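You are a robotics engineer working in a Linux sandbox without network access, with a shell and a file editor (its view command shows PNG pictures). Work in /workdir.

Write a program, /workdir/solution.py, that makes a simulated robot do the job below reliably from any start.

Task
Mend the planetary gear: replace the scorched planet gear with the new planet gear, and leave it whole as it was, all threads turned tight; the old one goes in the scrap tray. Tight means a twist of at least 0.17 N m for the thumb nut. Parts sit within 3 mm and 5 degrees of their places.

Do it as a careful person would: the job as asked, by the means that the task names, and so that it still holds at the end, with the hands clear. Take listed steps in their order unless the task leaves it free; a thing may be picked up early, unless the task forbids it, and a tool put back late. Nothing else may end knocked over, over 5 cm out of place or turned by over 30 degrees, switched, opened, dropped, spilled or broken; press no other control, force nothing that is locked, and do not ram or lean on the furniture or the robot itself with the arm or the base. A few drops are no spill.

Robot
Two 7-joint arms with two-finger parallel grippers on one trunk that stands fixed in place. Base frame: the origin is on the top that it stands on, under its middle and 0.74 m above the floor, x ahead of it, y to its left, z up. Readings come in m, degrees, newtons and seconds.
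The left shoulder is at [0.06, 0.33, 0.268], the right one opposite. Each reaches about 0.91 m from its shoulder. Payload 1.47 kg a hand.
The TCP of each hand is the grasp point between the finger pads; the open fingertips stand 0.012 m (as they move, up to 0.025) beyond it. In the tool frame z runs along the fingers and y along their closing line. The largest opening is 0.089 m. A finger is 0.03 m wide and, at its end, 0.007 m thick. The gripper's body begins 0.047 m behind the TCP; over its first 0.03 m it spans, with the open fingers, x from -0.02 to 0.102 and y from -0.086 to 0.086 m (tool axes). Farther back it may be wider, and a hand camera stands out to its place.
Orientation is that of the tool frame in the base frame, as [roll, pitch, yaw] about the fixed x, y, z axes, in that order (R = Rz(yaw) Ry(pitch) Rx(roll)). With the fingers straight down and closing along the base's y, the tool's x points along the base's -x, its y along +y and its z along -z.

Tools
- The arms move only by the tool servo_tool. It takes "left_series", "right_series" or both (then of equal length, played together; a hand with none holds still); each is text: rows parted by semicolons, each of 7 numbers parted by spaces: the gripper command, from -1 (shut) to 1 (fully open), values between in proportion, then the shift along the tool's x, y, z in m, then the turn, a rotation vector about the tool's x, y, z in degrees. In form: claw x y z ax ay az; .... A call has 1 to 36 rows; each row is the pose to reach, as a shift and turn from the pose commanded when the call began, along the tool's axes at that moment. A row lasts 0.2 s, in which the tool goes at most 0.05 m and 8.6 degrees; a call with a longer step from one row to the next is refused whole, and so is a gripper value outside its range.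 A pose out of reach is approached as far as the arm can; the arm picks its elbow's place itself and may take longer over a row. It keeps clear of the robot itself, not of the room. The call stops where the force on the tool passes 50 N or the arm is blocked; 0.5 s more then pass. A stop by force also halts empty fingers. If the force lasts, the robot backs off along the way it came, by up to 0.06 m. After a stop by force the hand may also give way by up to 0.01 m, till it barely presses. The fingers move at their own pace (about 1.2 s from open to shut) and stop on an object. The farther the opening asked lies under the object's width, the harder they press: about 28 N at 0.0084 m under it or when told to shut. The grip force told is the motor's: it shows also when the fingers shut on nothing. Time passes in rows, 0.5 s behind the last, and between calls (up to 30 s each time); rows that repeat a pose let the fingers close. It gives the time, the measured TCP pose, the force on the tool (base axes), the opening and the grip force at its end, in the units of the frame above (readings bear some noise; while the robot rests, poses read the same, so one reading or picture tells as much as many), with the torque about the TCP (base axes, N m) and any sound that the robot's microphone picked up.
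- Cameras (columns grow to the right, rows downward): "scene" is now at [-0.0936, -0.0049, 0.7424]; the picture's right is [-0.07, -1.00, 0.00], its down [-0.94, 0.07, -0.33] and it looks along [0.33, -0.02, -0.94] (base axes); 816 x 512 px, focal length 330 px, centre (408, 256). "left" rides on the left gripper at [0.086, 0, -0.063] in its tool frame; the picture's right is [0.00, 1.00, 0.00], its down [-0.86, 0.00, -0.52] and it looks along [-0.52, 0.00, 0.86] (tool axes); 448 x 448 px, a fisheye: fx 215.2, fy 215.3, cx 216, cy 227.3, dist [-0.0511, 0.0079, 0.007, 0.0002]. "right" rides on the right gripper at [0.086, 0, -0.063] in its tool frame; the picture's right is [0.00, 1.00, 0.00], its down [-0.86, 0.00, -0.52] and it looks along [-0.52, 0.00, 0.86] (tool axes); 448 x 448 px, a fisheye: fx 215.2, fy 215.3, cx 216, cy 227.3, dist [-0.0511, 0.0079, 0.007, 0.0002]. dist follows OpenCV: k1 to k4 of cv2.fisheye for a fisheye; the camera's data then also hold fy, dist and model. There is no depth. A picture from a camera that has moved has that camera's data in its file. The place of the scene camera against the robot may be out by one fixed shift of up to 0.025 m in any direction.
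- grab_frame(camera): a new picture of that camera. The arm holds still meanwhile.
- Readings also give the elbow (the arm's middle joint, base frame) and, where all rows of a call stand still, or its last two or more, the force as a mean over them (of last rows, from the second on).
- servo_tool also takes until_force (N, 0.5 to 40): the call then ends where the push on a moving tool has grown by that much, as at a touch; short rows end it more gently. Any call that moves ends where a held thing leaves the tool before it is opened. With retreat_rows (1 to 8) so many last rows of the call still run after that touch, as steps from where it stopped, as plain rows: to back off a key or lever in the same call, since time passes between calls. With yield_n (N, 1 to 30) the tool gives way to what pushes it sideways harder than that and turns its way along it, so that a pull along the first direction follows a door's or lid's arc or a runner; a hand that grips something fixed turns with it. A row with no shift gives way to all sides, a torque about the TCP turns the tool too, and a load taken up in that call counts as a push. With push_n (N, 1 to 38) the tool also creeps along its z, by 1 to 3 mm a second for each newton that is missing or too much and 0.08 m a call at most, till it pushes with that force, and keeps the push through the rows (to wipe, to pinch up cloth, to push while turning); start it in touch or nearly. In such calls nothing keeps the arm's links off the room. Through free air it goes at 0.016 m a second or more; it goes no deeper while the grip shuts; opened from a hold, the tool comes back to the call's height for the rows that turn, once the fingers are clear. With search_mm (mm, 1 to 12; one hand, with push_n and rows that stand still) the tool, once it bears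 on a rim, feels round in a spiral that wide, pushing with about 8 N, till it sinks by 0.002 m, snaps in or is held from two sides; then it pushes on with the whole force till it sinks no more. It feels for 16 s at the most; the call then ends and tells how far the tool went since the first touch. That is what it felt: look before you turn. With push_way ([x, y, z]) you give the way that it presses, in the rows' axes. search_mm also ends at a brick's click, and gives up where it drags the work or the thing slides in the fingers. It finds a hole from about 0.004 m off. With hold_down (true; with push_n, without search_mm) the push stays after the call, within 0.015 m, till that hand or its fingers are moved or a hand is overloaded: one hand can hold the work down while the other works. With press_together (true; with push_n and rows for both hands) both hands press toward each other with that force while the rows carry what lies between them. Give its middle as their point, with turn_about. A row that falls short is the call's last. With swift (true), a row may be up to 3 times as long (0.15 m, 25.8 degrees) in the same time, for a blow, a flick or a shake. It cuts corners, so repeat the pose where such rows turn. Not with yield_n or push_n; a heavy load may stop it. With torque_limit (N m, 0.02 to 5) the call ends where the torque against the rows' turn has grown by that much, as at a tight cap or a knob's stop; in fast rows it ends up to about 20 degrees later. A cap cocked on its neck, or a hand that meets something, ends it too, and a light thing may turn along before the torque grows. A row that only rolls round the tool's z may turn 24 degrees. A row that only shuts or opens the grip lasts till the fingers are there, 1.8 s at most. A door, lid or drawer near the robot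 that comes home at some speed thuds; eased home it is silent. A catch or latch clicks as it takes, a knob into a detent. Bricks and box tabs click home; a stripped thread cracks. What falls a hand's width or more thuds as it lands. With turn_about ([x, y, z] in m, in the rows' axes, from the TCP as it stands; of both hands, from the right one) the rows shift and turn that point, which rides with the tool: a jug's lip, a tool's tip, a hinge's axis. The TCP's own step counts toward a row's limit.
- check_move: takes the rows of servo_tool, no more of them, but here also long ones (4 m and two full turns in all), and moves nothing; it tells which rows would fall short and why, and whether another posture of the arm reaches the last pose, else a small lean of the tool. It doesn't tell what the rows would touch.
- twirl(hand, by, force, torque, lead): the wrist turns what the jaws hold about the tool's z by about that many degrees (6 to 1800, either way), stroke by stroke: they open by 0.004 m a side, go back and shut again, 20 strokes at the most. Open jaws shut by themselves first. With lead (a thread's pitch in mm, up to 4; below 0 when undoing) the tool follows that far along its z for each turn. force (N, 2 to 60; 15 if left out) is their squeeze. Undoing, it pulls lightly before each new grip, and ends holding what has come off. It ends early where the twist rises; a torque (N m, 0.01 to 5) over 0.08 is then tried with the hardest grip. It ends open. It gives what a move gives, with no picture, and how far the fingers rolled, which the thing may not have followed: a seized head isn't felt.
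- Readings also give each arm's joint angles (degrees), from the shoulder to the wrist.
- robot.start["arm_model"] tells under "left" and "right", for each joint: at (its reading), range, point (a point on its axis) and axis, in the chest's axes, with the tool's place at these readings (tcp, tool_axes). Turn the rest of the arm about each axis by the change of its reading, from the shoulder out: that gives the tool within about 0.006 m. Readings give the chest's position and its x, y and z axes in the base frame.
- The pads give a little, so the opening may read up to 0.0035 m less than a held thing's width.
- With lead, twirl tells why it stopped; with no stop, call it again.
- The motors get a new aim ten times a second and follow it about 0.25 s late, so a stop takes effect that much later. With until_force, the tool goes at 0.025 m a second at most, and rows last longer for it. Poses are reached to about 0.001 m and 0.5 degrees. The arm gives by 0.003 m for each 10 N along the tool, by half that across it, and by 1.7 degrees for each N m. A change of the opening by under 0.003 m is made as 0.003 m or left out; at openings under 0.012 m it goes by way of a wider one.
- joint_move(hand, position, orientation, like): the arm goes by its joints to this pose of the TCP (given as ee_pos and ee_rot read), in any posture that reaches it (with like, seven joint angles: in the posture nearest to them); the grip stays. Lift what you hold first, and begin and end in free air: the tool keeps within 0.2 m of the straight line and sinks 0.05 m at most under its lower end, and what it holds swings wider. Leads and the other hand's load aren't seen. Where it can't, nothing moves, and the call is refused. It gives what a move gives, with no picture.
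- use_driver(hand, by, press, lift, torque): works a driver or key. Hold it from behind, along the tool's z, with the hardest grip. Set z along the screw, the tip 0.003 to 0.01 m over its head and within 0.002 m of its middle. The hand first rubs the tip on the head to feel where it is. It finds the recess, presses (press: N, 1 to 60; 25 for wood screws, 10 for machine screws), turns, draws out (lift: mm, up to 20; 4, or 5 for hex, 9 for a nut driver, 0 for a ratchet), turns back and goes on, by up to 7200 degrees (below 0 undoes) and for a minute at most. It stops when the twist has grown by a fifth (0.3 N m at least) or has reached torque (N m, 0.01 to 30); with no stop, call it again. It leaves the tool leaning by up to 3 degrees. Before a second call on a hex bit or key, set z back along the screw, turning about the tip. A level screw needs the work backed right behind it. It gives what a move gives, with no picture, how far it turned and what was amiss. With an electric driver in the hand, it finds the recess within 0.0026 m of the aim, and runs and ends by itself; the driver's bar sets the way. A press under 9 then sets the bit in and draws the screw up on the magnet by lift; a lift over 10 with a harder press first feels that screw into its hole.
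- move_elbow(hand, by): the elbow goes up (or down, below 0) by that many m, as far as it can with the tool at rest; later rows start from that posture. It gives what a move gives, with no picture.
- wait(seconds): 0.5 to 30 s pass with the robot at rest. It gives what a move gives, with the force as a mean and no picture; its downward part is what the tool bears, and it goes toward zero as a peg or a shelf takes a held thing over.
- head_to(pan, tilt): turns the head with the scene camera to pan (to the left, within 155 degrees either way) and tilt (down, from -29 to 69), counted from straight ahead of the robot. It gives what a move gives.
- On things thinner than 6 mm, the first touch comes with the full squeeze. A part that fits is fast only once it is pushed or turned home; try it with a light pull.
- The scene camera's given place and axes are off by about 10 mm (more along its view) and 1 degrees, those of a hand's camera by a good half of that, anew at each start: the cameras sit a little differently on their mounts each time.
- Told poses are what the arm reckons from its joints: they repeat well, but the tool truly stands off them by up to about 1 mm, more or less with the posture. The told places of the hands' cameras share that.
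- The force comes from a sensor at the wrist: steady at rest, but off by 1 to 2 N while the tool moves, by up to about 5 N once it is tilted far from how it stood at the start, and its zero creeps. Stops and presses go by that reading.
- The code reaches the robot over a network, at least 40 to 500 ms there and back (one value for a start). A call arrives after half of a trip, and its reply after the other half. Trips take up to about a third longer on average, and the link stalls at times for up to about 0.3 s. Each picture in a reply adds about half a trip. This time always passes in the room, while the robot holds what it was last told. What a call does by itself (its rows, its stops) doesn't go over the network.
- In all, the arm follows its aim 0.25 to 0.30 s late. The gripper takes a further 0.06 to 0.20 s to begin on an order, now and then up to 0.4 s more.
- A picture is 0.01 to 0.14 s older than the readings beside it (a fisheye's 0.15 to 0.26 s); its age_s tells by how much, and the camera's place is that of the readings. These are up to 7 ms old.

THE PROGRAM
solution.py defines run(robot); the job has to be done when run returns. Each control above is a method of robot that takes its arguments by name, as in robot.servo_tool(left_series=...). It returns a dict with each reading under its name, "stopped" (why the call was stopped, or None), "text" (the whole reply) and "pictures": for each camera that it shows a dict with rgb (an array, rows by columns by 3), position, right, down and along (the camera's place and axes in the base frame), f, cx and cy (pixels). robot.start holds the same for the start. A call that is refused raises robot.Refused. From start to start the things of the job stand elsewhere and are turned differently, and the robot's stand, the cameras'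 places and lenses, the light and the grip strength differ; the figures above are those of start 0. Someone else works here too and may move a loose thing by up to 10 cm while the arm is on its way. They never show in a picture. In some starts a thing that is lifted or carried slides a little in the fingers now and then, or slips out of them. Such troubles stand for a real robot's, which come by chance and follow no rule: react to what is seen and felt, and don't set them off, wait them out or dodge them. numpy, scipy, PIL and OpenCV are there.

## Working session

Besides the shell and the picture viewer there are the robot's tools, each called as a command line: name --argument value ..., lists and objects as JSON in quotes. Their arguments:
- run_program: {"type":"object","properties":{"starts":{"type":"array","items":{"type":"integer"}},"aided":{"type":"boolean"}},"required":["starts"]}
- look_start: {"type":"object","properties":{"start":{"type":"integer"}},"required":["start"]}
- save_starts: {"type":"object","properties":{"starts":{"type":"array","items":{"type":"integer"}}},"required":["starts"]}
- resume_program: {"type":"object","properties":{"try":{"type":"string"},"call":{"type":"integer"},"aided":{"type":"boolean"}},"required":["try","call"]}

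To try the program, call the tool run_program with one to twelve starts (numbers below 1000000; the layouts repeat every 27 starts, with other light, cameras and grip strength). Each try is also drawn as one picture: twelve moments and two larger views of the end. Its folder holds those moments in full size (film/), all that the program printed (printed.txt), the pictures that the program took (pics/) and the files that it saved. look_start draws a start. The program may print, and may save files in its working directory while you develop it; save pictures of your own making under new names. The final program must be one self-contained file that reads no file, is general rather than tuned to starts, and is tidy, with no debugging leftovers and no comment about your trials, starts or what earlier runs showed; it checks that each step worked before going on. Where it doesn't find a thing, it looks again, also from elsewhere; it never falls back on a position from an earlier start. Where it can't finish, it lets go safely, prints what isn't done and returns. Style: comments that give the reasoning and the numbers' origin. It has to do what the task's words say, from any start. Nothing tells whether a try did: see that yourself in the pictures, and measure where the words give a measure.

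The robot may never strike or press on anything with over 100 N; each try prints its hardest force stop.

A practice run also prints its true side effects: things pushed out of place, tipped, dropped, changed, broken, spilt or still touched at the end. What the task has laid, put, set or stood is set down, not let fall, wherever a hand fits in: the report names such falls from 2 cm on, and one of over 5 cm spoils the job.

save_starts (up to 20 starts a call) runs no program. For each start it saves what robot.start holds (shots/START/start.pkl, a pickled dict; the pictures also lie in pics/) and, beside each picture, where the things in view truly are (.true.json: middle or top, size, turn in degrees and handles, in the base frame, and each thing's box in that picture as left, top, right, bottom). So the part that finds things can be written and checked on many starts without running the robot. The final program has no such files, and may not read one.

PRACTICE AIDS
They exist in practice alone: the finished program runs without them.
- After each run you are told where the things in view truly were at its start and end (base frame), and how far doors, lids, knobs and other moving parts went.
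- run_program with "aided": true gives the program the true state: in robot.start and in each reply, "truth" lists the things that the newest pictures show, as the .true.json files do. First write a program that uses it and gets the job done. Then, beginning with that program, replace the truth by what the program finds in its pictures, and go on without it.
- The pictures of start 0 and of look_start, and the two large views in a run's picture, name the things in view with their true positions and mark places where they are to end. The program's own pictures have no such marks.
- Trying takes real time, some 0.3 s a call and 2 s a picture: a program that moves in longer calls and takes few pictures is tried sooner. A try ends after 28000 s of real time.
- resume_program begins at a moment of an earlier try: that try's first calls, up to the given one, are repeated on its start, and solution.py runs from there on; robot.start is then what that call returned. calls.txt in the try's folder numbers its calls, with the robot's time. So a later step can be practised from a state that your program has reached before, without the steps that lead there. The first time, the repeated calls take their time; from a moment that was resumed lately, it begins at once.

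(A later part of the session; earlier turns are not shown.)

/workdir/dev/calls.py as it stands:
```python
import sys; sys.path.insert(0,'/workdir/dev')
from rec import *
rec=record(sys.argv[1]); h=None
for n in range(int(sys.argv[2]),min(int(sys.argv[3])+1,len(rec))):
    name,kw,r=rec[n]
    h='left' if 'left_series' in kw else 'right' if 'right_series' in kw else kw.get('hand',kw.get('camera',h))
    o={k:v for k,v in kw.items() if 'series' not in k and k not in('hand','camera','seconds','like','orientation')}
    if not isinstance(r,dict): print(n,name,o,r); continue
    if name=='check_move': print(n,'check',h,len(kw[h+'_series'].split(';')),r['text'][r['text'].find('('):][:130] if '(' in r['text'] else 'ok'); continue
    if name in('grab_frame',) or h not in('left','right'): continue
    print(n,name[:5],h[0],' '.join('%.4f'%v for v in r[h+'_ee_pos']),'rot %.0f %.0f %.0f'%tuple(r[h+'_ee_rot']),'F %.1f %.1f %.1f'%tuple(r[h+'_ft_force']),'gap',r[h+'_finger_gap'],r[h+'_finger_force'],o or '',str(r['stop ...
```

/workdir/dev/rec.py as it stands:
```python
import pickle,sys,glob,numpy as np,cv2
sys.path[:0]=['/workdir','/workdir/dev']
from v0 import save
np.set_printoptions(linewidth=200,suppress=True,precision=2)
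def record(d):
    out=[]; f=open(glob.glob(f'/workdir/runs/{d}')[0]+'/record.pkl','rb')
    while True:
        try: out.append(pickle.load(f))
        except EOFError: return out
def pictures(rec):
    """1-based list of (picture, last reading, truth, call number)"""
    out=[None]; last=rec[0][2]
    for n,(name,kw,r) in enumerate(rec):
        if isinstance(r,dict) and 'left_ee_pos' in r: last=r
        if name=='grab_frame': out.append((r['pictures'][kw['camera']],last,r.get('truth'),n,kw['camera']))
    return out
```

run_program --starts '[27,28,29,31,33,34,36,38,39,43,45,46]'

```text
start 27: the program ran to its end; ended at 1081 s after 581 calls; force stops 0; side effects: none; picture: runs/027_start27/film.png
truly, at the start (base frame, m): ring gear middle [0.145, -0.035, 0.022], turned -180.0 degrees; planet gear middle [0.1, -0.035, 0.026], turned -170.0 degrees; planet gear middle [0.168, -0.074, 0.026], turned -50.0 degrees; planet gear middle [0.268, 0.085, 0.012], turned 5.0 degrees; sun gear middle [0.145, -0.035, 0.045], turned -180.0 degrees; planet carrier middle [0.134, -0.035, 0.049], turned 90.0 degrees; thumb nut middle [0.1, -0.035, 0.056], turned 90.0 degrees; thumb nut middle [0.167, -0.074, 0.056], turned 90.0 degrees; thumb nut middle [0.168, 0.004, 0.056], turned 90.0 degrees; hand wheel middle [0.145, -0.035, 0.078], turned -180.0 degrees; scorched planet gear middle [0.167, 0.004, 0.026], turned 70.0 degrees; scrap top [0.22, 0.24, 0.004], turned 90.0 degrees; scrap tray middle [0.22, 0.24, 0.012], turned 90.0 degrees
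truly, at the end (base frame, m): ring gear middle [0.145, -0.035, 0.022], turned 180.0 degrees; planet gear middle [0.1, -0.035, 0.026], turned -170.0 degrees; planet gear middle [0.167, -0.074, 0.026], turned -51.0 degrees; planet gear middle [0.168, 0.004, 0.026], turned 70.0 degrees; sun gear middle [0.145, -0.035, 0.045], turned -180.0 degrees; planet carrier middle [0.134, -0.036, 0.049], turned 90.0 degrees; thumb nut middle [0.1, -0.035, 0.056], turned -173.0 degrees; thumb nut middle [0.167, -0.074, 0.056], turned -37.0 degrees; thumb nut middle [0.167, 0.004, 0.056], turned -164.0 degrees; hand wheel middle [0.145, -0.035, 0.078], turned -180.0 degrees; scorched planet gear middle [0.216, 0.241, 0.016], turned 11.0 degrees; scrap top [0.22, 0.24, 0.004], turned 90.0 degrees; wheel middle [0.206, -0.86, 0.025], turned 180.0 degrees; spacer middle [0.195, -0.79, 0.027], turned 90.0 degrees; wheel chock middle [0.205, -0.86, 0.004], turned 90.0 degrees; gear motor middle [0.285, -0.857, 0.01], turned -90.0 degrees
The planetary gear is mended. Thumb nuts: 0.28 N m, 0.28 N m, 0.32 N m

start 28: the program ran to its end; ended at 1217 s after 788 calls; force stops 0; side effects: none; picture: runs/027_start28/film.png
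truly, at the start (base frame, m): ring gear middle [0.145, 0.065, 0.022], turned -180.0 degrees; planet gear middle [0.1, 0.065, 0.026], turned -170.0 degrees; planet gear middle [0.168, 0.026, 0.026], turned -50.0 degrees; planet gear middle [0.2, 0.224, 0.012], turned -124.0 degrees; sun gear middle [0.145, 0.065, 0.045], turned -180.0 degrees; planet carrier middle [0.134, 0.065, 0.049], turned 90.0 degrees; thumb nut middle [0.1, 0.065, 0.056], turned 90.0 degrees; thumb nut middle [0.167, 0.026, 0.056], turned 90.0 degrees; thumb nut middle [0.168, 0.104, 0.056], turned 90.0 degrees; hand wheel middle [0.145, 0.065, 0.078], turned -180.0 degrees; scorched planet gear middle [0.167, 0.104, 0.026], turned 70.0 degrees; scrap top [0.22, 0.34, 0.004], turned 90.0 degrees; scrap tray middle [0.22, 0.34, 0.012], turned 90.0 degrees
truly, at the end (base frame, m): ring gear middle [0.145, 0.065, 0.022], turned -180.0 degrees; planet gear middle [0.1, 0.065, 0.026], turned -170.0 degrees; planet gear middle [0.167, 0.026, 0.026], turned -51.0 degrees; planet gear middle [0.167, 0.104, 0.026], turned -70.0 degrees; sun gear middle [0.145, 0.065, 0.045], turned -180.0 degrees; planet carrier middle [0.134, 0.065, 0.049], turned 90.0 degrees; thumb nut middle [0.1, 0.065, 0.056], turned -149.0 degrees; thumb nut middle [0.167, 0.026, 0.056], turned -167.0 degrees; thumb nut middle [0.167, 0.104, 0.056], turned -168.0 degrees; hand wheel middle [0.145, 0.065, 0.078], turned -180.0 degrees; scorched planet gear middle [0.22, 0.341, 0.016], turned 12.0 degrees; scrap top [0.22, 0.34, 0.004], turned 90.0 degrees; robot chassis middle [0.152, -0.895, 0.03], turned 90.0 degrees; vacuum gauge middle [0.09, 0.91, 0.018], turned 90.0 degrees; gripper plate middle [0.185, 0.84, 0.024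], turned 94.0 degrees; wheel middle [0.206, -0.76, 0.025], turned 180.0 degrees
The planetary gear is mended. Thumb nuts: 0.30 N m, 0.30 N m, 0.29 N m

start 29: the program ran to its end; ended at 1111 s after 570 calls; force stops 0; side effects: none; picture: runs/027_start29/film.png
truly, at the start (base frame, m): ring gear middle [0.145, 0.065, 0.022], turned -180.0 degrees; planet gear middle [0.1, 0.065, 0.026], turned -170.0 degrees; planet gear middle [0.168, 0.026, 0.026], turned -50.0 degrees; planet gear middle [0.215, 0.207, 0.012], turned 66.0 degrees; sun gear middle [0.145, 0.065, 0.045], turned -180.0 degrees; planet carrier middle [0.134, 0.065, 0.049], turned 90.0 degrees; thumb nut middle [0.1, 0.065, 0.056], turned 90.0 degrees; thumb nut middle [0.167, 0.026, 0.056], turned 90.0 degrees; thumb nut middle [0.168, 0.104, 0.056], turned 90.0 degrees; hand wheel middle [0.145, 0.065, 0.078], turned -180.0 degrees; scorched planet gear middle [0.167, 0.104, 0.026], turned 70.0 degrees; scrap top [0.22, 0.34, 0.004], turned 90.0 degrees; scrap tray middle [0.22, 0.34, 0.012], turned 90.0 degrees
truly, at the end (base frame, m): ring gear middle [0.145, 0.065, 0.022], turned 180.0 degrees; planet gear middle [0.1, 0.065, 0.026], turned -170.0 degrees; planet gear middle [0.167, 0.026, 0.026], turned -51.0 degrees; planet gear middle [0.168, 0.104, 0.026], turned 151.0 degrees; sun gear middle [0.145, 0.065, 0.045], turned 179.0 degrees; planet carrier middle [0.134, 0.065, 0.049], turned 90.0 degrees; thumb nut middle [0.1, 0.065, 0.056], turned -170.0 degrees; thumb nut middle [0.167, 0.026, 0.056], turned -101.0 degrees; thumb nut middle [0.167, 0.104, 0.056], turned 125.0 degrees; hand wheel middle [0.145, 0.065, 0.078], turned 180.0 degrees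; scorched planet gear middle [0.221, 0.342, 0.016], turned 12.0 degrees; scrap top [0.22, 0.34, 0.004], turned 90.0 degrees; robot chassis middle [0.152, -0.895, 0.03], turned 90.0 degrees; vacuum gauge middle [0.09, 0.91, 0.018], turned 90.0 degrees; gripper plate middle [0.185, 0.84, 0.024], turned 94.0 degrees; wheel middle [0.206, -0.76, 0.025], turned 180.0 degrees
The planetary gear is mended. Thumb nuts: 0.27 N m, 0.29 N m, 0.30 N m

start 31: the program ran to its end; ended at 1041 s after 530 calls; force stops 0; side effects: none; picture: runs/027_start31/film.png
truly, at the start (base frame, m): ring gear middle [0.155, 0.035, 0.022], turned 0.0 degrees; planet gear middle [0.2, 0.035, 0.026], turned 10.0 degrees; planet gear middle [0.133, 0.074, 0.026], turned 130.0 degrees; planet gear middle [0.097, -0.091, 0.012], turned -69.0 degrees; sun gear middle [0.155, 0.035, 0.045], turned 0.0 degrees; planet carrier middle [0.166, 0.035, 0.049], turned -90.0 degrees; thumb nut middle [0.2, 0.035, 0.056], turned -90.0 degrees; thumb nut middle [0.133, 0.074, 0.056], turned -90.0 degrees; thumb nut middle [0.132, -0.004, 0.056], turned -90.0 degrees; hand wheel middle [0.155, 0.035, 0.078], turned 0.0 degrees; scorched planet gear middle [0.132, -0.004, 0.026], turned -110.0 degrees; scrap top [0.104, -0.211, 0.004], turned -169.0 degrees; leaflet middle [0.436, 0.068, 0.133], turned -106.0 degrees; scrap tray middle [0.104, -0.211, 0.012], turned -169.0 degrees
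truly, at the end (base frame, m): ring gear middle [0.155, 0.035, 0.022], turned -1.0 degrees; planet gear middle [0.2, 0.035, 0.026], turned 8.0 degrees; planet gear middle [0.132, 0.074, 0.026], turned 129.0 degrees; planet gear middle [0.132, -0.004, 0.026], turned 88.0 degrees; sun gear middle [0.155, 0.035, 0.045], turned 1.0 degrees; planet carrier middle [0.166, 0.035, 0.049], turned -90.0 degrees; thumb nut middle [0.2, 0.035, 0.056], turned 79.0 degrees; thumb nut middle [0.133, 0.074, 0.056], turned -7.0 degrees; thumb nut middle [0.132, -0.004, 0.056], turned 35.0 degrees; hand wheel middle [0.155, 0.035, 0.078], turned 0.0 degrees; scorched planet gear middle [0.104, -0.211, 0.016], turned -147.0 degrees; scrap top [0.104, -0.211, 0.004], turned -169.0 degrees; leaflet middle [0.418, -0.935, 0.133], turned -90.0 degrees; vacuum gauge middle [0.21, -0.81, 0.018], turned -90.0 degrees; spacer middle [0.105, 0.79, 0.027], turned -90.0 degrees; gauge stand middle [0.21, -0.81, 0.005], turned -90.0 degrees
The planetary gear is mended. Thumb nuts: 0.27 N m, 0.34 N m, 0.28 N m

start 33: the program ran to its end; ended at 1088 s after 569 calls; force stops 0; side effects: none; picture: runs/027_start33/film.png
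truly, at the start (base frame, m): ring gear middle [0.145, -0.035, 0.022], turned -180.0 degrees; planet gear middle [0.1, -0.035, 0.026], turned -170.0 degrees; planet gear middle [0.168, -0.074, 0.026], turned -50.0 degrees; planet gear middle [0.123, 0.099, 0.012], turned -75.0 degrees; sun gear middle [0.145, -0.035, 0.045], turned -180.0 degrees; planet carrier middle [0.134, -0.035, 0.049], turned 90.0 degrees; thumb nut middle [0.1, -0.035, 0.056], turned 90.0 degrees; thumb nut middle [0.167, -0.074, 0.056], turned 90.0 degrees; thumb nut middle [0.168, 0.004, 0.056], turned 90.0 degrees; hand wheel middle [0.145, -0.035, 0.078], turned -180.0 degrees; scorched planet gear middle [0.167, 0.004, 0.026], turned 70.0 degrees; scrap top [0.22, 0.24, 0.004], turned 90.0 degrees; scrap tray middle [0.22, 0.24, 0.012], turned 90.0 degrees
truly, at the end (base frame, m): ring gear middle [0.145, -0.035, 0.022], turned -180.0 degrees; planet gear middle [0.1, -0.035, 0.026], turned -170.0 degrees; planet gear middle [0.167, -0.074, 0.026], turned -51.0 degrees; planet gear middle [0.167, 0.004, 0.026], turned -11.0 degrees; sun gear middle [0.145, -0.035, 0.045], turned -179.0 degrees; planet carrier middle [0.133, -0.035, 0.049], turned 90.0 degrees; thumb nut middle [0.1, -0.035, 0.056], turned -170.0 degrees; thumb nut middle [0.167, -0.074, 0.056], turned -79.0 degrees; thumb nut middle [0.167, 0.004, 0.056], turned -168.0 degrees; hand wheel middle [0.145, -0.035, 0.078], turned 180.0 degrees; scorched planet gear middle [0.216, 0.241, 0.016], turned 10.0 degrees; scrap top [0.22, 0.24, 0.004], turned 90.0 degrees; wheel middle [0.206, -0.86, 0.025], turned 180.0 degrees; spacer middle [0.195, -0.79, 0.027], turned 90.0 degrees; wheel chock middle [0.205, -0.86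, 0.004], turned 90.0 degrees; gear motor middle [0.285, -0.857, 0.01], turned -90.0 degrees
The planetary gear is mended. Thumb nuts: 0.27 N m, 0.30 N m, 0.28 N m

start 34: the program ran to its end; ended at 1145 s after 584 calls; force stops 0; side effects: none; picture: runs/027_start34/film.png
truly, at the start (base frame, m): ring gear middle [0.145, -0.035, 0.022], turned -180.0 degrees; planet gear middle [0.1, -0.035, 0.026], turned -170.0 degrees; planet gear middle [0.168, -0.074, 0.026], turned -50.0 degrees; planet gear middle [0.07, 0.156, 0.012], turned -170.0 degrees; sun gear middle [0.145, -0.035, 0.045], turned -180.0 degrees; planet carrier middle [0.134, -0.035, 0.049], turned 90.0 degrees; thumb nut middle [0.1, -0.035, 0.056], turned 90.0 degrees; thumb nut middle [0.167, -0.074, 0.056], turned 90.0 degrees; thumb nut middle [0.168, 0.004, 0.056], turned 90.0 degrees; hand wheel middle [0.145, -0.035, 0.078], turned -180.0 degrees; scorched planet gear middle [0.167, 0.004, 0.026], turned 70.0 degrees; scrap top [0.288, 0.141, 0.004], turned 57.0 degrees; scrap tray middle [0.288, 0.141, 0.012], turned 57.0 degrees
truly, at the end (base frame, m): ring gear middle [0.145, -0.035, 0.022], turned 180.0 degrees; planet gear middle [0.1, -0.035, 0.026], turned -170.0 degrees; planet gear middle [0.168, -0.074, 0.026], turned -50.0 degrees; planet gear middle [0.168, 0.004, 0.026], turned -110.0 degrees; sun gear middle [0.145, -0.035, 0.045], turned -180.0 degrees; planet carrier middle [0.133, -0.035, 0.049], turned 91.0 degrees; thumb nut middle [0.1, -0.035, 0.056], turned -179.0 degrees; thumb nut middle [0.167, -0.074, 0.056], turned 60.0 degrees; thumb nut middle [0.167, 0.004, 0.056], turned -167.0 degrees; hand wheel middle [0.145, -0.035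, 0.078], turned 180.0 degrees; scorched planet gear middle [0.286, 0.142, 0.016], turned 10.0 degrees; scrap top [0.288, 0.141, 0.004], turned 57.0 degrees; wheel middle [0.206, -0.86, 0.025], turned 180.0 degrees; spacer middle [0.195, -0.79, 0.027], turned 90.0 degrees; wheel chock middle [0.205, -0.86, 0.004], turned 90.0 degrees; gear motor middle [0.285, -0.857, 0.01], turned -90.0 degrees
The planetary gear is mended. Thumb nuts: 0.30 N m, 0.29 N m, 0.30 N m

start 36: the program ran to its end; ended at 1124 s after 564 calls; force stops 0; side effects: none; picture: runs/027_start36/film.png
truly, at the start (base frame, m): ring gear middle [0.155, 0.035, 0.022], turned 0.0 degrees; planet gear middle [0.2, 0.035, 0.026], turned 10.0 degrees; planet gear middle [0.133, 0.074, 0.026], turned 130.0 degrees; planet gear middle [0.177, -0.119, 0.012], turned -37.0 degrees; sun gear middle [0.155, 0.035, 0.045], turned 0.0 degrees; planet carrier middle [0.166, 0.035, 0.049], turned -90.0 degrees; thumb nut middle [0.2, 0.035, 0.056], turned -90.0 degrees; thumb nut middle [0.133, 0.074, 0.056], turned -90.0 degrees; thumb nut middle [0.132, -0.004, 0.056], turned -90.0 degrees; hand wheel middle [0.155, 0.035, 0.078], turned 0.0 degrees; scorched planet gear middle [0.132, -0.004, 0.026], turned -110.0 degrees; scrap top [0.033, -0.184, 0.004], turned -98.0 degrees; leaflet middle [0.459, -0.041, 0.133], turned -84.0 degrees
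truly, at the end (base frame, m): ring gear middle [0.155, 0.035, 0.022], turned 0.0 degrees; planet gear middle [0.2, 0.035, 0.026], turned 10.0 degrees; planet gear middle [0.133, 0.074, 0.026], turned 130.0 degrees; planet gear middle [0.133, -0.004, 0.026], turned 30.0 degrees; sun gear middle [0.155, 0.035, 0.045], turned 0.0 degrees; planet carrier middle [0.167, 0.035, 0.049], turned -90.0 degrees; thumb nut middle [0.2, 0.035, 0.056], turned 144.0 degrees; thumb nut middle [0.133, 0.074, 0.056], turned 176.0 degrees; thumb nut middle [0.132, -0.004, 0.056], turned 11.0 degrees; hand wheel middle [0.155, 0.035, 0.078], turned 0.0 degrees; scorched planet gear middle [0.032, -0.184, 0.016], turned -169.0 degrees; scrap top [0.033, -0.184, 0.004], turned -98.0 degrees; leaflet middle [0.418, -0.935, 0.133], turned -90.0 degrees; vacuum gauge middle [0.21, -0.81, 0.018], turned -90.0 degrees; motor driver middle [0.255, 0.855, 0.011], turned -90.0 degrees; wheel middle [0.095, 0.86, 0.025], turned 0.0 degrees
The planetary gear is mended. Thumb nuts: 0.29 N m, 0.28 N m, 0.27 N m

start 38: the program ran to its end; ended at 1231 s after 651 calls; force stops 0; side effects: none; picture: runs/027_start38/film.png
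truly, at the start (base frame, m): ring gear middle [0.155, 0.035, 0.022], turned 0.0 degrees; planet gear middle [0.2, 0.035, 0.026], turned 10.0 degrees; planet gear middle [0.132, 0.074, 0.026], turned 130.0 degrees; planet gear middle [0.158, -0.159, 0.012], turned -86.0 degrees; sun gear middle [0.155, 0.035, 0.045], turned 0.0 degrees; planet carrier middle [0.166, 0.035, 0.049], turned -90.0 degrees; thumb nut middle [0.2, 0.035, 0.056], turned -90.0 degrees; thumb nut middle [0.133, 0.074, 0.056], turned -90.0 degrees; thumb nut middle [0.132, -0.004, 0.056], turned -90.0 degrees; hand wheel middle [0.155, 0.035, 0.078], turned 0.0 degrees; scorched planet gear middle [0.133, -0.004, 0.026], turned -110.0 degrees; scrap top [0.007, -0.138, 0.004], turned -97.0 degrees; leaflet middle [0.467, -0.005, 0.133], turned -102.0 degrees
truly, at the end (base frame, m): ring gear middle [0.155, 0.035, 0.022], turned 0.0 degrees; planet gear middle [0.2, 0.035, 0.026], turned 10.0 degrees; planet gear middle [0.132, 0.074, 0.026], turned 130.0 degrees; planet gear middle [0.132, -0.004, 0.026], turned -30.0 degrees; sun gear middle [0.155, 0.035, 0.045], turned -1.0 degrees; planet carrier middle [0.166, 0.035, 0.049], turned -90.0 degrees; thumb nut middle [0.2, 0.035, 0.056], turned 57.0 degrees; thumb nut middle [0.133, 0.074, 0.056], turned 67.0 degrees; thumb nut middle [0.133, -0.004, 0.056], turned 14.0 degrees; hand wheel middle [0.155, 0.035, 0.078], turned -7.0 degrees; scorched planet gear middle [0.006, -0.139, 0.016], turned -169.0 degrees; scrap top [0.007, -0.138, 0.004], turned -97.0 degrees; leaflet middle [0.419, -0.935, 0.133], turned -90.0 degrees; vacuum gauge middle [0.21, -0.81, 0.018], turned -90.0 degrees; gauge stand middle [0.21, -0.81, 0.005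], turned -90.0 degrees; leaflet middle [0.449, 0.995, 0.133], turned -90.0 degrees
The planetary gear is mended. Thumb nuts: 0.30 N m, 0.28 N m, 0.32 N m

start 39: the program ran to its end; ended at 1231 s after 610 calls; force stops 0; side effects: none; picture: runs/027_start39/film.png
truly, at the start (base frame, m): ring gear middle [0.145, -0.085, 0.022], turned -180.0 degrees; planet gear middle [0.1, -0.085, 0.026], turned -170.0 degrees; planet gear middle [0.168, -0.124, 0.026], turned -50.0 degrees; planet gear middle [0.245, 0.072, 0.012], turned -49.0 degrees; sun gear middle [0.145, -0.085, 0.045], turned -180.0 degrees; planet carrier middle [0.134, -0.085, 0.049], turned 90.0 degrees; thumb nut middle [0.1, -0.085, 0.056], turned 90.0 degrees; thumb nut middle [0.167, -0.124, 0.056], turned 90.0 degrees; thumb nut middle [0.168, -0.046, 0.056], turned 90.0 degrees; hand wheel middle [0.145, -0.085, 0.078], turned -180.0 degrees; scorched planet gear middle [0.167, -0.046, 0.026], turned 70.0 degrees; scrap top [0.22, 0.19, 0.004], turned 90.0 degrees; scrap tray middle [0.22, 0.19, 0.012], turned 90.0 degrees
truly, at the end (base frame, m): ring gear middle [0.145, -0.085, 0.022], turned 180.0 degrees; planet gear middle [0.1, -0.085, 0.026], turned -170.0 degrees; planet gear middle [0.167, -0.124, 0.026], turned -50.0 degrees; planet gear middle [0.168, -0.046, 0.026], turned 10.0 degrees; sun gear middle [0.145, -0.085, 0.045], turned 180.0 degrees; planet carrier middle [0.134, -0.085, 0.049], turned 90.0 degrees; thumb nut middle [0.1, -0.085, 0.056], turned -163.0 degrees; thumb nut middle [0.167, -0.124, 0.056], turned 73.0 degrees; thumb nut middle [0.167, -0.046, 0.056], turned 95.0 degrees; hand wheel middle [0.145, -0.085, 0.078],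 turned 180.0 degrees; scorched planet gear middle [0.217, 0.191, 0.016], turned 11.0 degrees; scrap top [0.22, 0.19, 0.004], turned 90.0 degrees; wheel middle [0.206, -0.91, 0.025], turned 180.0 degrees; spacer middle [0.195, -0.84, 0.027], turned 90.0 degrees; spacer middle [0.195, -0.8, 0.027], turned 90.0 degrees; spacer middle [0.195, -0.76, 0.027], turned 90.0 degrees
The planetary gear is mended. Thumb nuts: 0.29 N m, 0.27 N m, 0.24 N m

start 43: the program ran to its end; ended at 1184 s after 534 calls; force stops 0; side effects: none; picture: runs/027_start43/film.png
truly, at the start (base frame, m): ring gear middle [0.155, 0.035, 0.022], turned 0.0 degrees; planet gear middle [0.2, 0.035, 0.026], turned 10.0 degrees; planet gear middle [0.132, 0.074, 0.026], turned 130.0 degrees; planet gear middle [0.185, -0.12, 0.012], turned -139.0 degrees; sun gear middle [0.155, 0.035, 0.045], turned 0.0 degrees; planet carrier middle [0.166, 0.035, 0.049], turned -90.0 degrees; thumb nut middle [0.2, 0.035, 0.056], turned -90.0 degrees; thumb nut middle [0.133, 0.074, 0.056], turned -90.0 degrees; thumb nut middle [0.132, -0.004, 0.056], turned -90.0 degrees; hand wheel middle [0.155, 0.035, 0.078], turned 0.0 degrees; scorched planet gear middle [0.133, -0.004, 0.026], turned -110.0 degrees; scrap top [0.022, -0.155, 0.004], turned -76.0 degrees; leaflet middle [0.349, 0.121, 0.133], turned -90.0 degrees
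truly, at the end (base frame, m): ring gear middle [0.155, 0.035, 0.022], turned 0.0 degrees; planet gear middle [0.2, 0.035, 0.026], turned 10.0 degrees; planet gear middle [0.133, 0.074, 0.026], turned 129.0 degrees; planet gear middle [0.133, -0.004, 0.026], turned -70.0 degrees; sun gear middle [0.155, 0.035, 0.045], turned 1.0 degrees; planet carrier middle [0.166, 0.035, 0.049], turned -90.0 degrees; thumb nut middle [0.2, 0.035, 0.056], turned 9.0 degrees; thumb nut middle [0.132, 0.074, 0.056], turned 8.0 degrees; thumb nut middle [0.133, -0.004, 0.056], turned -136.0 degrees; hand wheel middle [0.155, 0.035, 0.078], turned 0.0 degrees; scorched planet gear middle [0.02, -0.154, 0.016], turned -169.0 degrees; scrap top [0.022, -0.155, 0.004], turned -76.0 degrees; leaflet middle [0.419, -0.935, 0.133], turned -90.0 degrees; vacuum gauge middle [0.21, -0.81, 0.018], turned -90.0 degrees; wheel middle [0.094, 0.86, 0.025], turned 0.0 degrees; spacer middle [0.105, 0.79, 0.027], turned -90.0 degrees
The planetary gear is mended. Thumb nuts: 0.31 N m, 0.32 N m, 0.35 N m

start 45: the program ran to its end; ended at 1265 s after 585 calls; force stops 0; side effects: none; picture: runs/027_start45/film.png
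truly, at the start (base frame, m): ring gear middle [0.145, -0.035, 0.022], turned -180.0 degrees; planet gear middle [0.1, -0.035, 0.026], turned -170.0 degrees; planet gear middle [0.168, -0.074, 0.026], turned -50.0 degrees; planet gear middle [0.116, 0.167, 0.012], turned 130.0 degrees; sun gear middle [0.145, -0.035, 0.045], turned -180.0 degrees; planet carrier middle [0.134, -0.035, 0.049], turned 90.0 degrees; thumb nut middle [0.1, -0.035, 0.056], turned 90.0 degrees; thumb nut middle [0.167, -0.074, 0.056], turned 90.0 degrees; thumb nut middle [0.168, 0.004, 0.056], turned 90.0 degrees; hand wheel middle [0.145, -0.035, 0.078], turned -180.0 degrees; scorched planet gear middle [0.167, 0.004, 0.026], turned 70.0 degrees; scrap top [0.22, 0.24, 0.004], turned 90.0 degrees; scrap tray middle [0.22, 0.24, 0.012], turned 90.0 degrees
truly, at the end (base frame, m): ring gear middle [0.145, -0.035, 0.022], turned 180.0 degrees; planet gear middle [0.1, -0.035, 0.026], turned -170.0 degrees; planet gear middle [0.167, -0.074, 0.026], turned -51.0 degrees; planet gear middle [0.167, 0.004, 0.026], turned -131.0 degrees; sun gear middle [0.145, -0.035, 0.045], turned -180.0 degrees; planet carrier middle [0.134, -0.035, 0.049], turned 90.0 degrees; thumb nut middle [0.1, -0.035, 0.056], turned 48.0 degrees; thumb nut middle [0.167, -0.074, 0.056], turned -100.0 degrees; thumb nut middle [0.168, 0.004, 0.056], turned 84.0 degrees; hand wheel middle [0.145, -0.035, 0.078], turned 180.0 degrees; scorched planet gear middle [0.216, 0.238, 0.016], turned 11.0 degrees; scrap top [0.22, 0.24, 0.004], turned 90.0 degrees; wheel middle [0.206, -0.86, 0.025], turned 180.0 degrees; spacer middle [0.195, -0.79, 0.027], turned 90.0 degrees; wheel chock middle [0.205, -0.86, 0.004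], turned 90.0 degrees; gear motor middle [0.285, -0.857, 0.01], turned -90.0 degrees
The planetary gear is mended. Thumb nuts: 0.27 N m, 0.34 N m, 0.28 N m

start 46: the program ran to its end; ended at 1155 s after 574 calls; force stops 0; side effects: none; picture: runs/027_start46/film.png
truly, at the start (base frame, m): ring gear middle [0.155, 0.035, 0.022], turned 0.0 degrees; planet gear middle [0.2, 0.035, 0.026], turned 10.0 degrees; planet gear middle [0.133, 0.074, 0.026], turned 130.0 degrees; planet gear middle [0.221, -0.125, 0.012], turned -88.0 degrees; sun gear middle [0.155, 0.035, 0.045], turned 0.0 degrees; planet carrier middle [0.166, 0.035, 0.049], turned -90.0 degrees; thumb nut middle [0.2, 0.035, 0.056], turned -90.0 degrees; thumb nut middle [0.133, 0.074, 0.056], turned -90.0 degrees; thumb nut middle [0.132, -0.004, 0.056], turned -90.0 degrees; hand wheel middle [0.155, 0.035, 0.078], turned 0.0 degrees; scorched planet gear middle [0.132, -0.004, 0.026], turned -110.0 degrees; scrap top [0.04, -0.17, 0.004], turned -65.0 degrees; leaflet middle [0.454, 0.001, 0.133], turned -104.0 degrees
truly, at the end (base frame, m): ring gear middle [0.155, 0.034, 0.022], turned 2.0 degrees; planet gear middle [0.2, 0.035, 0.026], turned 15.0 degrees; planet gear middle [0.132, 0.074, 0.026], turned 136.0 degrees; planet gear middle [0.133, -0.004, 0.026], turned -23.0 degrees; sun gear middle [0.155, 0.035, 0.045], turned -6.0 degrees; planet carrier middle [0.167, 0.035, 0.049], turned -90.0 degrees; thumb nut middle [0.2, 0.035, 0.056], turned -36.0 degrees; thumb nut middle [0.133, 0.074, 0.056], turned 0.0 degrees; thumb nut middle [0.132, -0.004, 0.056], turned 11.0 degrees; hand wheel middle [0.155, 0.035, 0.078], turned 0.0 degrees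; scorched planet gear middle [0.039, -0.173, 0.016], turned -167.0 degrees; scrap top [0.04, -0.17, 0.004], turned -65.0 degrees; leaflet middle [0.418, -0.935, 0.133], turned -90.0 degrees; vacuum gauge middle [0.21, -0.81, 0.018], turned -90.0 degrees; brass thumb nut middle [0.18, 0.865, 0.007], turned -90.0 degrees; wheel middle [0.095, 0.86, 0.025], turned 0.0 degrees
The planetary gear is mended. Thumb nuts: 0.28 N m, 0.27 N m, 0.27 N m
```

```bash
cd /workdir; grep -E "MISHAP|CRASH|REFUSED|moved|FALLEN|GIVE|FAILED|thud" runs/027_*/log.txt | cut -c10-170; echo; grep -E "home |fitted carrier" runs/027_*/log.txt | grep -v "carrier 0 " | grep -v fitted | cut -c10-120; echo; grep -E "new planet|scorched" runs/027_start46/log.txt | cut -c1-130; echo; grep -E "wheel" runs/027_start38/log.txt | cut -c1-130; grep -A1 "set down hand" runs/027_start38/log.txt | grep parked
```

```text
start28/log.txt: 491s c321 p31 MISHAP new planet OutOfReach('the arm does not get there')
start28/log.txt: 587s c405 p48 MISHAP carrier Trouble('the hand met something on its way down')
start28/log.txt: 608s c430 p50 MISHAP carrier Trouble('the hand met something on its way down')
start28/log.txt: 626s c445 p53 FALLEN carrier [0.2756 -0.1188 0.0140] [0.0000 0.0000 1.0]
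start28/log.txt: 643s c460 p53 MISHAP carrier Trouble('the hand met something on its way down')
start28/log.txt: 659s c475 p56 FALLEN carrier [0.2756 -0.1188 0.0140] [0.0000 0.0000 1.0]
start28/log.txt: 882s c611 p72 MISHAP thumb nut Trouble('the thumb nut has slid in the fingers')
start33/log.txt: 495s c247 p33 moved new planet [0.1233 0.0984] [0.1099 0.1920]
start34/log.txt: 546s c275 p37 MISHAP carrier Astray('the fingers are empty')
start34/log.txt: 584s c303 p43 FALLEN carrier [0.2146 -0.2495 0.0100] [0.0000 0.0000 1.0]
start36/log.txt: 758s c382 p49 MISHAP thumb nut Trouble('the thumb nut has slid in the fingers')
start38/log.txt: 544s c272 p37 moved carrier [0.3227 0.2111] [0.3200 0.2756]
start38/log.txt: 564s c288 p40 MISHAP carrier Astray('the fingers are empty')
start38/log.txt: 582s c303 p43 FALLEN carrier [0.3134 0.2657 0.0100] [0.0000 0.0000 1.0]
start38/log.txt: 631s c334 p48 MISHAP carrier Astray('the fingers are empty')
start38/log.txt: 649s c349 p51 FALLEN carrier [0.3171 0.1936 0.0100] [0.0000 0.0000 1.0]
start38/log.txt:1026s c544 p72 MISHAP thumb nut Trouble('the thumb nut has slid in the fingers')
start39/log.txt: 579s c279 p38 MISHAP carrier Astray('the fingers are empty')
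start39/log.txt: 597s c294 p41 FALLEN carrier [0.1151 0.0300 0.0200] [0.0825 0.0834 1.0]
start45/log.txt: 572s c255 p34 MISHAP new planet Astray('the fingers are empty')
start45/log.txt: 593s c270 p37 FALLEN new planet [0.1183 0.1682 0.0140] [-0.0038 0.0870 1.0]
start46/log.txt: 567s c281 p38 MISHAP carrier Astray('the fingers are empty')
start46/log.txt: 585s c296 p41 FALLEN carrier [0.3258 0.2125 0.0100] [0.0000 0.0000 1.0]

start27/log.txt: 527s c276 p35 home new planet 0 -0.0001 F [-0.2000 -0.8 -0.1000]
start28/log.txt: 573s c393 p46 home new planet 0 -0.0001 F [-0.1000 0.2000 0.6]
start29/log.txt: 578s c305 p41 home new planet 0 0.0001 F [-0.4000 -0.8 0.0000]
start31/log.txt: 533s c276 p35 home new planet 0 0.0114 F [0.2000 -2.3 -0.2000]
start31/log.txt: 538s c278 p35 home new planet 5 -0.0001 F [0.5 -0.1000 1.0]
start33/log.txt: 559s c295 p37 home new planet 0 0.0002 F [0.0000 0.5 0.9]
start33/log.txt: 598s c322 p41 home carrier 2 -0.0003 F [0.5 0.6 0.7]
start34/log.txt: 528s c262 p35 home new planet 0 -0.0001 F [0.5 0.3000 0.4000]
start34/log.txt: 654s c345 p49 home carrier 2 0.0001 F [0.9 -0.3000 0.0000]
start36/log.txt: 542s c266 p35 home new planet 0 -0.0002 F [-0.6 0.2000 0.9]
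start38/log.txt: 531s c262 p35 home new planet 0 0.0004 F [0.1000 0.5 1.4]
start38/log.txt: 716s c390 p57 home carrier 2 0.0001 F [-0.2000 0.6 1.4]
start39/log.txt: 553s c261 p35 home new planet 0 -0.0002 F [0.0000 0.1000 0.9]
start39/log.txt: 668s c335 p47 home carrier 2 -0.0006 F [0.1000 0.2000 0.8]
start43/log.txt: 590s c267 p35 home new planet 0 0.0002 F [-0.6 -0.4000 -0.8]
start43/log.txt: 635s c294 p39 home carrier 2 -0.0003 F [-0.6 -0.1000 -0.5]
start45/log.txt: 662s c308 p43 home new planet 0 -0.0001 F [-0.4000 -0.2000 0.4000]
start46/log.txt: 538s c261 p35 home new planet 0 0.0150 F [-0.1000 0.6 -0.6]
start46/log.txt: 543s c263 p35 home new planet 5 -0.0001 F [-0.4000 0.3000 -0.8]

 480s c221 p28 gripped scorched planet expected [-0.0001 0.0007] seen None above 0.0003
 498s c232 p30 set down scorched planet 0.0000 True
 521s c250 p34 picked new planet expected [0.0001 0.0000] seen [-0.0007 -0.0003]
 528s c255 p35 hover new planet [-0.0007 -0.0003] [-0.0007 -0.0001] 0.0594
 536s c260 p35 probe new planet [0.0000 0.0000] foot 0.0296 F [-0.2000 0.4000 -0.1000]
 538s c261 p35 home new planet 0 0.0150 F [-0.1000 0.6 -0.6]
 543s c263 p35 home new planet 5 -0.0001 F [-0.4000 0.3000 -0.8]

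  71s c59 p13 gripped hand wheel expected [-0.0004 -0.0002] seen [-0.0009 -0.0002] above 0.0001
  78s c64 p14 over spot hand wheel [0.3068 0.0351] 0.0000 0.0360
  82s c66 p14 set down hand wheel -0.0017 True
1201s c633 p82 picked hand wheel expected [0.0003 0.0000] seen [-0.0020 0.0005]
1207s c638 p83 hover hand wheel [-0.0020 0.0005] [-0.0020 0.0003] 0.0822
1211s c640 p83 probe hand wheel [0.0000 0.0000] foot 0.0692 F [0.1000 0.3000 0.8]
1216s c642 p83 wheel True -0.0006 [-4.3 6.5 22.6]
1221s c647 p84 fitted hand wheel [0.0011 0.0005]
  86s c70 p15 parked ([0.3086 0.0349], 0.0000) [0.3067 0.0346] 0.1000
```

```bash
cd /workdir && for x in "34 268 275" "39 272 279" "46 274 281" "38 282 288" "38 329 334" "45 249 255"; do set -- $x; echo "== $1"; python dev/calls.py 027_start$1 $2 $3 | grep -v check | cut -c1-150; done
```

```text
== 34
269 servo r 0.2879 -0.1957 0.1248 rot 180 0 -0 F 0.3 0.0 0.1 gap 0.06 0.0  
270 servo r 0.2878 -0.1955 0.0724 rot 180 0 -0 F 0.5 0.1 -0.2 gap 0.06 0.0 {'until_force': 5} 
271 wait r 0.2881 -0.1956 0.0731 rot 180 0 -0 F 0.4 0.1 0.0 gap 0.06 0.0  
273 servo r 0.2881 -0.1956 0.0730 rot 180 0 -0 F 0.3 0.1 0.0 gap 0.0399 0.0  
274 servo r 0.2888 -0.1954 0.0327 rot 180 0 -0 F 0.3 0.0 0.1 gap 0.0399 0.1 {'until_force': 5} 
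275 servo r 0.2888 -0.1954 0.0327 rot 180 0 -0 F 0.3 0.0 0.1 gap 0.0 22.6  
== 39
272 servo r 0.0934 0.0988 0.0724 rot 180 0 0 F 0.2 0.2 0.5 gap 0.0395 0.2  
273 servo r 0.0932 0.0992 0.0331 rot 180 0 0 F 0.4 0.2 0.5 gap 0.0395 0.1 {'until_force': 5} 
274 servo r 0.0931 0.0990 0.0328 rot -180 0 0 F 0.3 0.1 0.4 gap 0.03 27.5  
275 wait r 0.0931 0.0990 0.0328 rot -180 0 0 F 0.3 0.0 0.4 gap 0.03 27.2  
277 servo r 0.0933 0.0987 0.0430 rot -180 0 0 F 0.2 0.2 -0.4 gap 0.03 27.9  
279 servo r 0.1231 -0.0080 0.1037 rot -180 0 -35 F 0.2 -0.1 0.7 gap 0.0 22.8  in row 9 (right hand): the held thing left the tool; the comma
== 46
274 servo l 0.3353 0.2232 0.0735 rot 180 0 0 F -0.2 0.4 -0.2 gap 0.04 0.2  
275 servo l 0.3355 0.2231 0.0337 rot 180 0 0 F 0.2 0.4 -0.1 gap 0.04 0.0 {'until_force': 5} 
276 servo l 0.3353 0.2230 0.0334 rot 180 0 0 F 0.0 0.4 -0.2 gap 0.03 27.7  
277 wait l 0.3353 0.2230 0.0334 rot 180 0 0 F -0.1 0.4 -0.2 gap 0.03 27.4  
279 servo l 0.3347 0.2231 0.0444 rot 180 0 0 F 0.0 0.3 -1.0 gap 0.03 28.1  
281 servo l 0.2998 0.1865 0.0694 rot -180 -0 0 F -0.2 0.4 -0.6 gap 0.0 17.2  in row 5 (left hand): the held thing left the tool; the comman
== 38
282 servo l 0.3195 0.2756 0.0325 rot -180 0 0 F -0.3 0.2 0.5 gap 0.04 0.1 {'until_force': 5} 
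283 servo l 0.3198 0.2755 0.0328 rot -180 0 0 F -0.6 -0.1 1.0 gap 0.0299 27.6  
284 wait l 0.3198 0.2756 0.0328 rot -180 0 0 F -0.4 -0.2 0.9 gap 0.0299 28.0  
286 servo l 0.3204 0.2759 0.0425 rot -180 0 0 F -0.2 -0.2 -0.2 gap 0.0299 28.2  
288 servo l 0.2954 0.2397 0.0687 rot -180 -0 0 F -0.2 0.0 0.9 gap 0.0 13.4  in row 5 (left hand): the held thing left the tool; the comman
== 38
329 servo l 0.3272 0.2067 0.0323 rot -180 0 -0 F -0.6 0.0 0.7 gap 0.0299 28.0  
330 wait l 0.3273 0.2067 0.0323 rot -180 0 0 F -0.5 0.1 0.7 gap 0.0299 27.8  
332 servo l 0.3276 0.2068 0.0419 rot 180 0 -0 F 0.0 0.2 -0.2 gap 0.0299 27.3  
334 servo l 0.2951 0.1736 0.0686 rot -180 -0 0 F 0.0 0.2 0.9 gap 0.0 13.5  in row 5 (left hand): the held thing left the tool; the comman
== 45
249 servo r 0.1162 0.1670 0.0427 rot -180 -0 0 F -0.2 -0.3 0.1 gap 0.0337 0.1 {'until_force': 5} 
250 servo r 0.1162 0.1669 0.0427 rot -180 -0 0 F -0.3 -0.1 0.3 gap 0.0236 28.1  
251 wait r 0.1162 0.1669 0.0427 rot -180 -0 0 F -0.2 -0.2 0.4 gap 0.0236 27.8  
253 servo r 0.1161 0.1674 0.0526 rot -180 -0 0 F -0.2 -0.2 0.0 gap 0.0229 1.3  
255 servo r 0.1163 0.1672 0.0596 rot -180 -0 0 F -0.1 -0.4 -0.3 gap 0.0 22.7  in row 1 (right hand): the held thing left the tool; the comma
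```

```bash
cd /workdir && sed -n '/ 4[89][0-9]s/,/ 7[0-4][0-9]s/p' runs/027_start28/log.txt | cut -c1-140; python dev/calls.py 027_start28 398 406 | grep -v check | cut -c1-150;  python dev/calls.py 027_start28 426 430 | grep -v check| cut -c1-150; python dev/calls.py 027_start28 446 462 | grep -v check| cut -c1-150; grep -E "parked" runs/027_start28/log.txt | cut -c1-80
```

```text
 482s c261 p30 tray ([0.2172 0.3410], 88) ([0.2172 0.3380], 92) [0.2258 0.3416 0.0500 0.0000 -12.0 -0.8] 0.0313
 486s c263 p30 set down scorched planet 0.0003 True
 491s c268 p31 in tray 1.2949
 491s c321 p31 MISHAP new planet OutOfReach('the arm does not get there')
 561s c384 p45 picked new planet expected [0.0004 -0.0000] seen [0.0005 -0.0002]
 566s c389 p46 hover new planet [0.0005 -0.0002] [0.0005 -0.0000] 0.0601
 571s c392 p46 probe new planet [0.0000 0.0000] foot 0.0289 F [-0.1000 0.0000 0.3000]
 573s c393 p46 home new planet 0 -0.0001 F [-0.1000 0.2000 0.6]
 587s c405 p48 MISHAP carrier Trouble('the hand met something on its way down')
 608s c430 p50 MISHAP carrier Trouble('the hand met something on its way down')
 626s c445 p53 lying carrier [0.2756 -0.1188 0.0140] [0.0000 0.0000 1.0] 1.3076 0.7573
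 626s c445 p53 FALLEN carrier [0.2756 -0.1188 0.0140] [0.0000 0.0000 1.0]
 638s c459 p53 grip [0.2756 -0.1188 0.0375 11.2 0.0000 0.0000] 0.0335 [0.0000 0.0000] 0.0000 0.0300
 643s c460 p53 MISHAP carrier Trouble('the hand met something on its way down')
 659s c475 p56 lying carrier [0.2756 -0.1188 0.0140] [0.0000 0.0000 1.0] 1.3051 0.7544
 659s c475 p56 FALLEN carrier [0.2756 -0.1188 0.0140] [0.0000 0.0000 1.0]
 669s c488 p56 grip [0.2756 -0.1188 0.0375 67.5 0.0000 0.0000] 0.0335 [0.0000 0.0000] 0.0000 0.0300
 682s c495 p57 over spot carrier [0.2772 -0.1150] 0.0000 0.0362
 686s c497 p57 set down carrier 0.0037 True
 689s c501 p58 parked ([0.2754 -0.1150], 52.5000) [0.2770 -0.1151] 52.4000
 704s c514 p61 picked carrier expected [-0.0001 0.0000] seen [-0.0007 -0.0001]
400 servo l 0.2762 -0.1193 0.1258 rot 180 0 0 F -0.2 0.3 0.2 gap 0.0599 0.0  
401 servo l 0.2764 -0.1190 0.0735 rot 180 0 0 F -0.6 0.2 0.2 gap 0.0599 0.0 {'until_force': 5} 
402 wait l 0.2764 -0.1189 0.0734 rot -180 0 0 F -0.7 0.0 0.2 gap 0.0599 0.0  
404 servo l 0.2764 -0.1189 0.0734 rot -180 0 0 F -0.7 0.1 0.1 gap 0.04 0.1  
405 servo l 0.2776 -0.1194 0.0692 rot 180 0 0 F -0.2 0.3 0.5 gap 0.04 0.0 {'until_force': 5} 
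406 servo l 0.2777 -0.1193 0.0691 rot 180 0 0 F -0.3 0.3 0.5 gap 0.0481 0.0  
426 servo l 0.2760 -0.1179 0.0735 rot 180 0 67 F -0.3 -0.1 0.2 gap 0.0599 0.0 {'until_force': 5} 
427 wait l 0.2761 -0.1179 0.0737 rot 180 0 67 F -0.3 0.2 0.2 gap 0.0599 0.0  
429 servo l 0.2761 -0.1179 0.0736 rot 180 0 67 F -0.2 0.1 0.1 gap 0.04 0.0  
430 servo l 0.2763 -0.1171 0.0692 rot 180 0 67 F 0.0 0.1 0.3 gap 0.04 0.1 {'until_force': 5} 
458 servo l 0.2202 -0.0399 0.1596 rot 180 0 11 F -0.6 -0.1 0.4 gap 0.0412 0.1  
459 servo l 0.2754 -0.1191 0.1599 rot 180 0 11 F 0.0 0.0 0.1 gap 0.0412 0.1  
460 servo l 0.2773 -0.1186 0.0528 rot 180 0 12 F -0.2 0.2 0.5 gap 0.0412 0.0 {'until_force': 3} 
461 servo l 0.2773 -0.1186 0.0528 rot 180 0 12 F -0.2 0.2 0.6 gap 0.0491 0.0  
462 servo l 0.2769 -0.1184 0.1252 rot 180 0 12 F -0.3 0.0 0.2 gap 0.0491 0.0  
  84s c72 p15 parked ([0.2983 0.0495], 0.0000) [0.2975 0.0497] -0.0000
 201s c116 p18 parked ([0.2853 0.1214], 0.0000) [0.2853 0.1213] -18.2000
 310s c156 p21 parked ([0.1979 -0.0756], 0.0000) [0.1976 -0.0749] 71.5000
 424s c199 p24 parked ([0.2853 -0.0271], 0.0000) [0.2858 -0.0275] 71.6000
 453s c220 p27 parked ([0.2764 -0.1192], 0.0000) [0.2771 -0.1193] 120.1015
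 689s c501 p58 parked ([0.2754 -0.1150], 52.5000) [0.2770 -0.1151] 52.4000
 894s c621 p74 parked ([0.2421 -0.0756], 0.0000) [0.2417 -0.0754] 142.5000
```

```bash
cd /workdir && python - <<'E'
import sys; sys.path.insert(0,'dev')
from rec import *
rec=record('027_start28')
for n in (399,400,401,405,430,460,488,489):
    r=rec[n][2]
    print(n, rec[n][0], r.get('left_ee_pos'), r.get('left_joint angles'), r.get('left_elbow'), [l[:170] for l in r['text'].split('\n') if 'reach' in l or 'short' in l])
print([ (n,rec[n][2]['text'][:200]) for n in (269,270,275,300,321) if rec[n][0]=='check_move'])
E
```

```text
399 grab_frame None None None []
400 servo_tool [0.2762, -0.1193, 0.1258] [174.5, -58.9, -91.9, 114.1, -61.6, 76.2, 104.6] [0.316, 0.3021, 0.4178] []
401 servo_tool [0.2764, -0.119, 0.0735] [175.4, -76.9, -89.6, 115.1, -77.8, 84.8, 110.0] [0.3492, 0.301, 0.3351] []
405 servo_tool [0.2776, -0.1194, 0.0692] [175.5, -79.1, -89.0, 114.9, -79.7, 86.2, 110.6] [0.3509, 0.2999, 0.3239] ['left hand out of reach, approached as far as the arm can: row 2 (row 2: joint 1 at its end (1 is at the shoulder); short by 0.005 m and 0.0 degrees)']
430 servo_tool [0.2763, -0.1171, 0.0692] [175.4, -67.3, -95.4, 116.2, -71.5, 75.5, 175.6] [0.3349, 0.3, 0.377] ['left hand out of reach, approached as far as the arm can: row 2 (row 2: joint 1, 7 at its end (1 is at the shoulder); short by 0.005 m and 0.0 degrees)']
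460 servo_tool [0.2773, -0.1186, 0.0528] [175.3, -84.0, -88.7, 115.5, -84.1, 88.2, 122.6] [0.3549, 0.301, 0.3] ['left hand out of reach, approached as far as the arm can: row 23 (row 23: joint 1 at its end (1 is at the shoulder); short by 0.006 m and 0.0 degrees)']
488 servo_tool [0.276, -0.1189, 0.16] [110.2, 14.3, -48.6, 116.5, 13.1, 54.8, 122.0] [0.0599, 0.2171, 0.5428] []
489 servo_tool [0.2756, -0.1188, 0.0377] [102.7, 28.9, -39.2, 120.9, 28.7, 39.5, 111.5] [0.053, 0.1502, 0.5049] []
[(269, 'right hand would fall short: row 1, 2, 3, 4, 5, 6, 7 (row 1: the arm would meet the other arm; short by 0.026 m and 3.0 degrees; another posture of the arm reaches the last pose)'), (270, 'right hand would fall short: row 1, 2, 3, 4, 5, 6, 7, 8, 9 (row 1: the arm would meet the other arm; short by 0.023 m and 0.0 degrees; another posture of the arm reaches the last pose)'), (275, 'right hand would fall short: row 1, 2, 3, 4, 5, 6, 7, 8, 9, 10, 11 (row 1: the arm would meet the other arm; short by 0.0 m and 4.0 degrees; another posture of the arm reaches the last pose)'), (300, 'right hand would fall short: row 1, 2, 3, 4, 5, 6, 7, 8, 9, 10, 11, 12, 13, 14, 15, 16, 17, 18, 19, 20, 21, 22, 23, 24, 25, 26, 27, 28 (row 1: the arm would meet the other arm; short by 0.032 m and 0.'), (321, 'right hand would fall short: row 1, 2, 3, 4, 5, 6, 7, 8, 9, 10, 11, 12, 13, 14, 15, 16, 17, 18, 19, 20, 21, 22, 23 (row 1: the arm would meet the other arm; short by 0.032 m and 0.0 degrees; another p')]
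```

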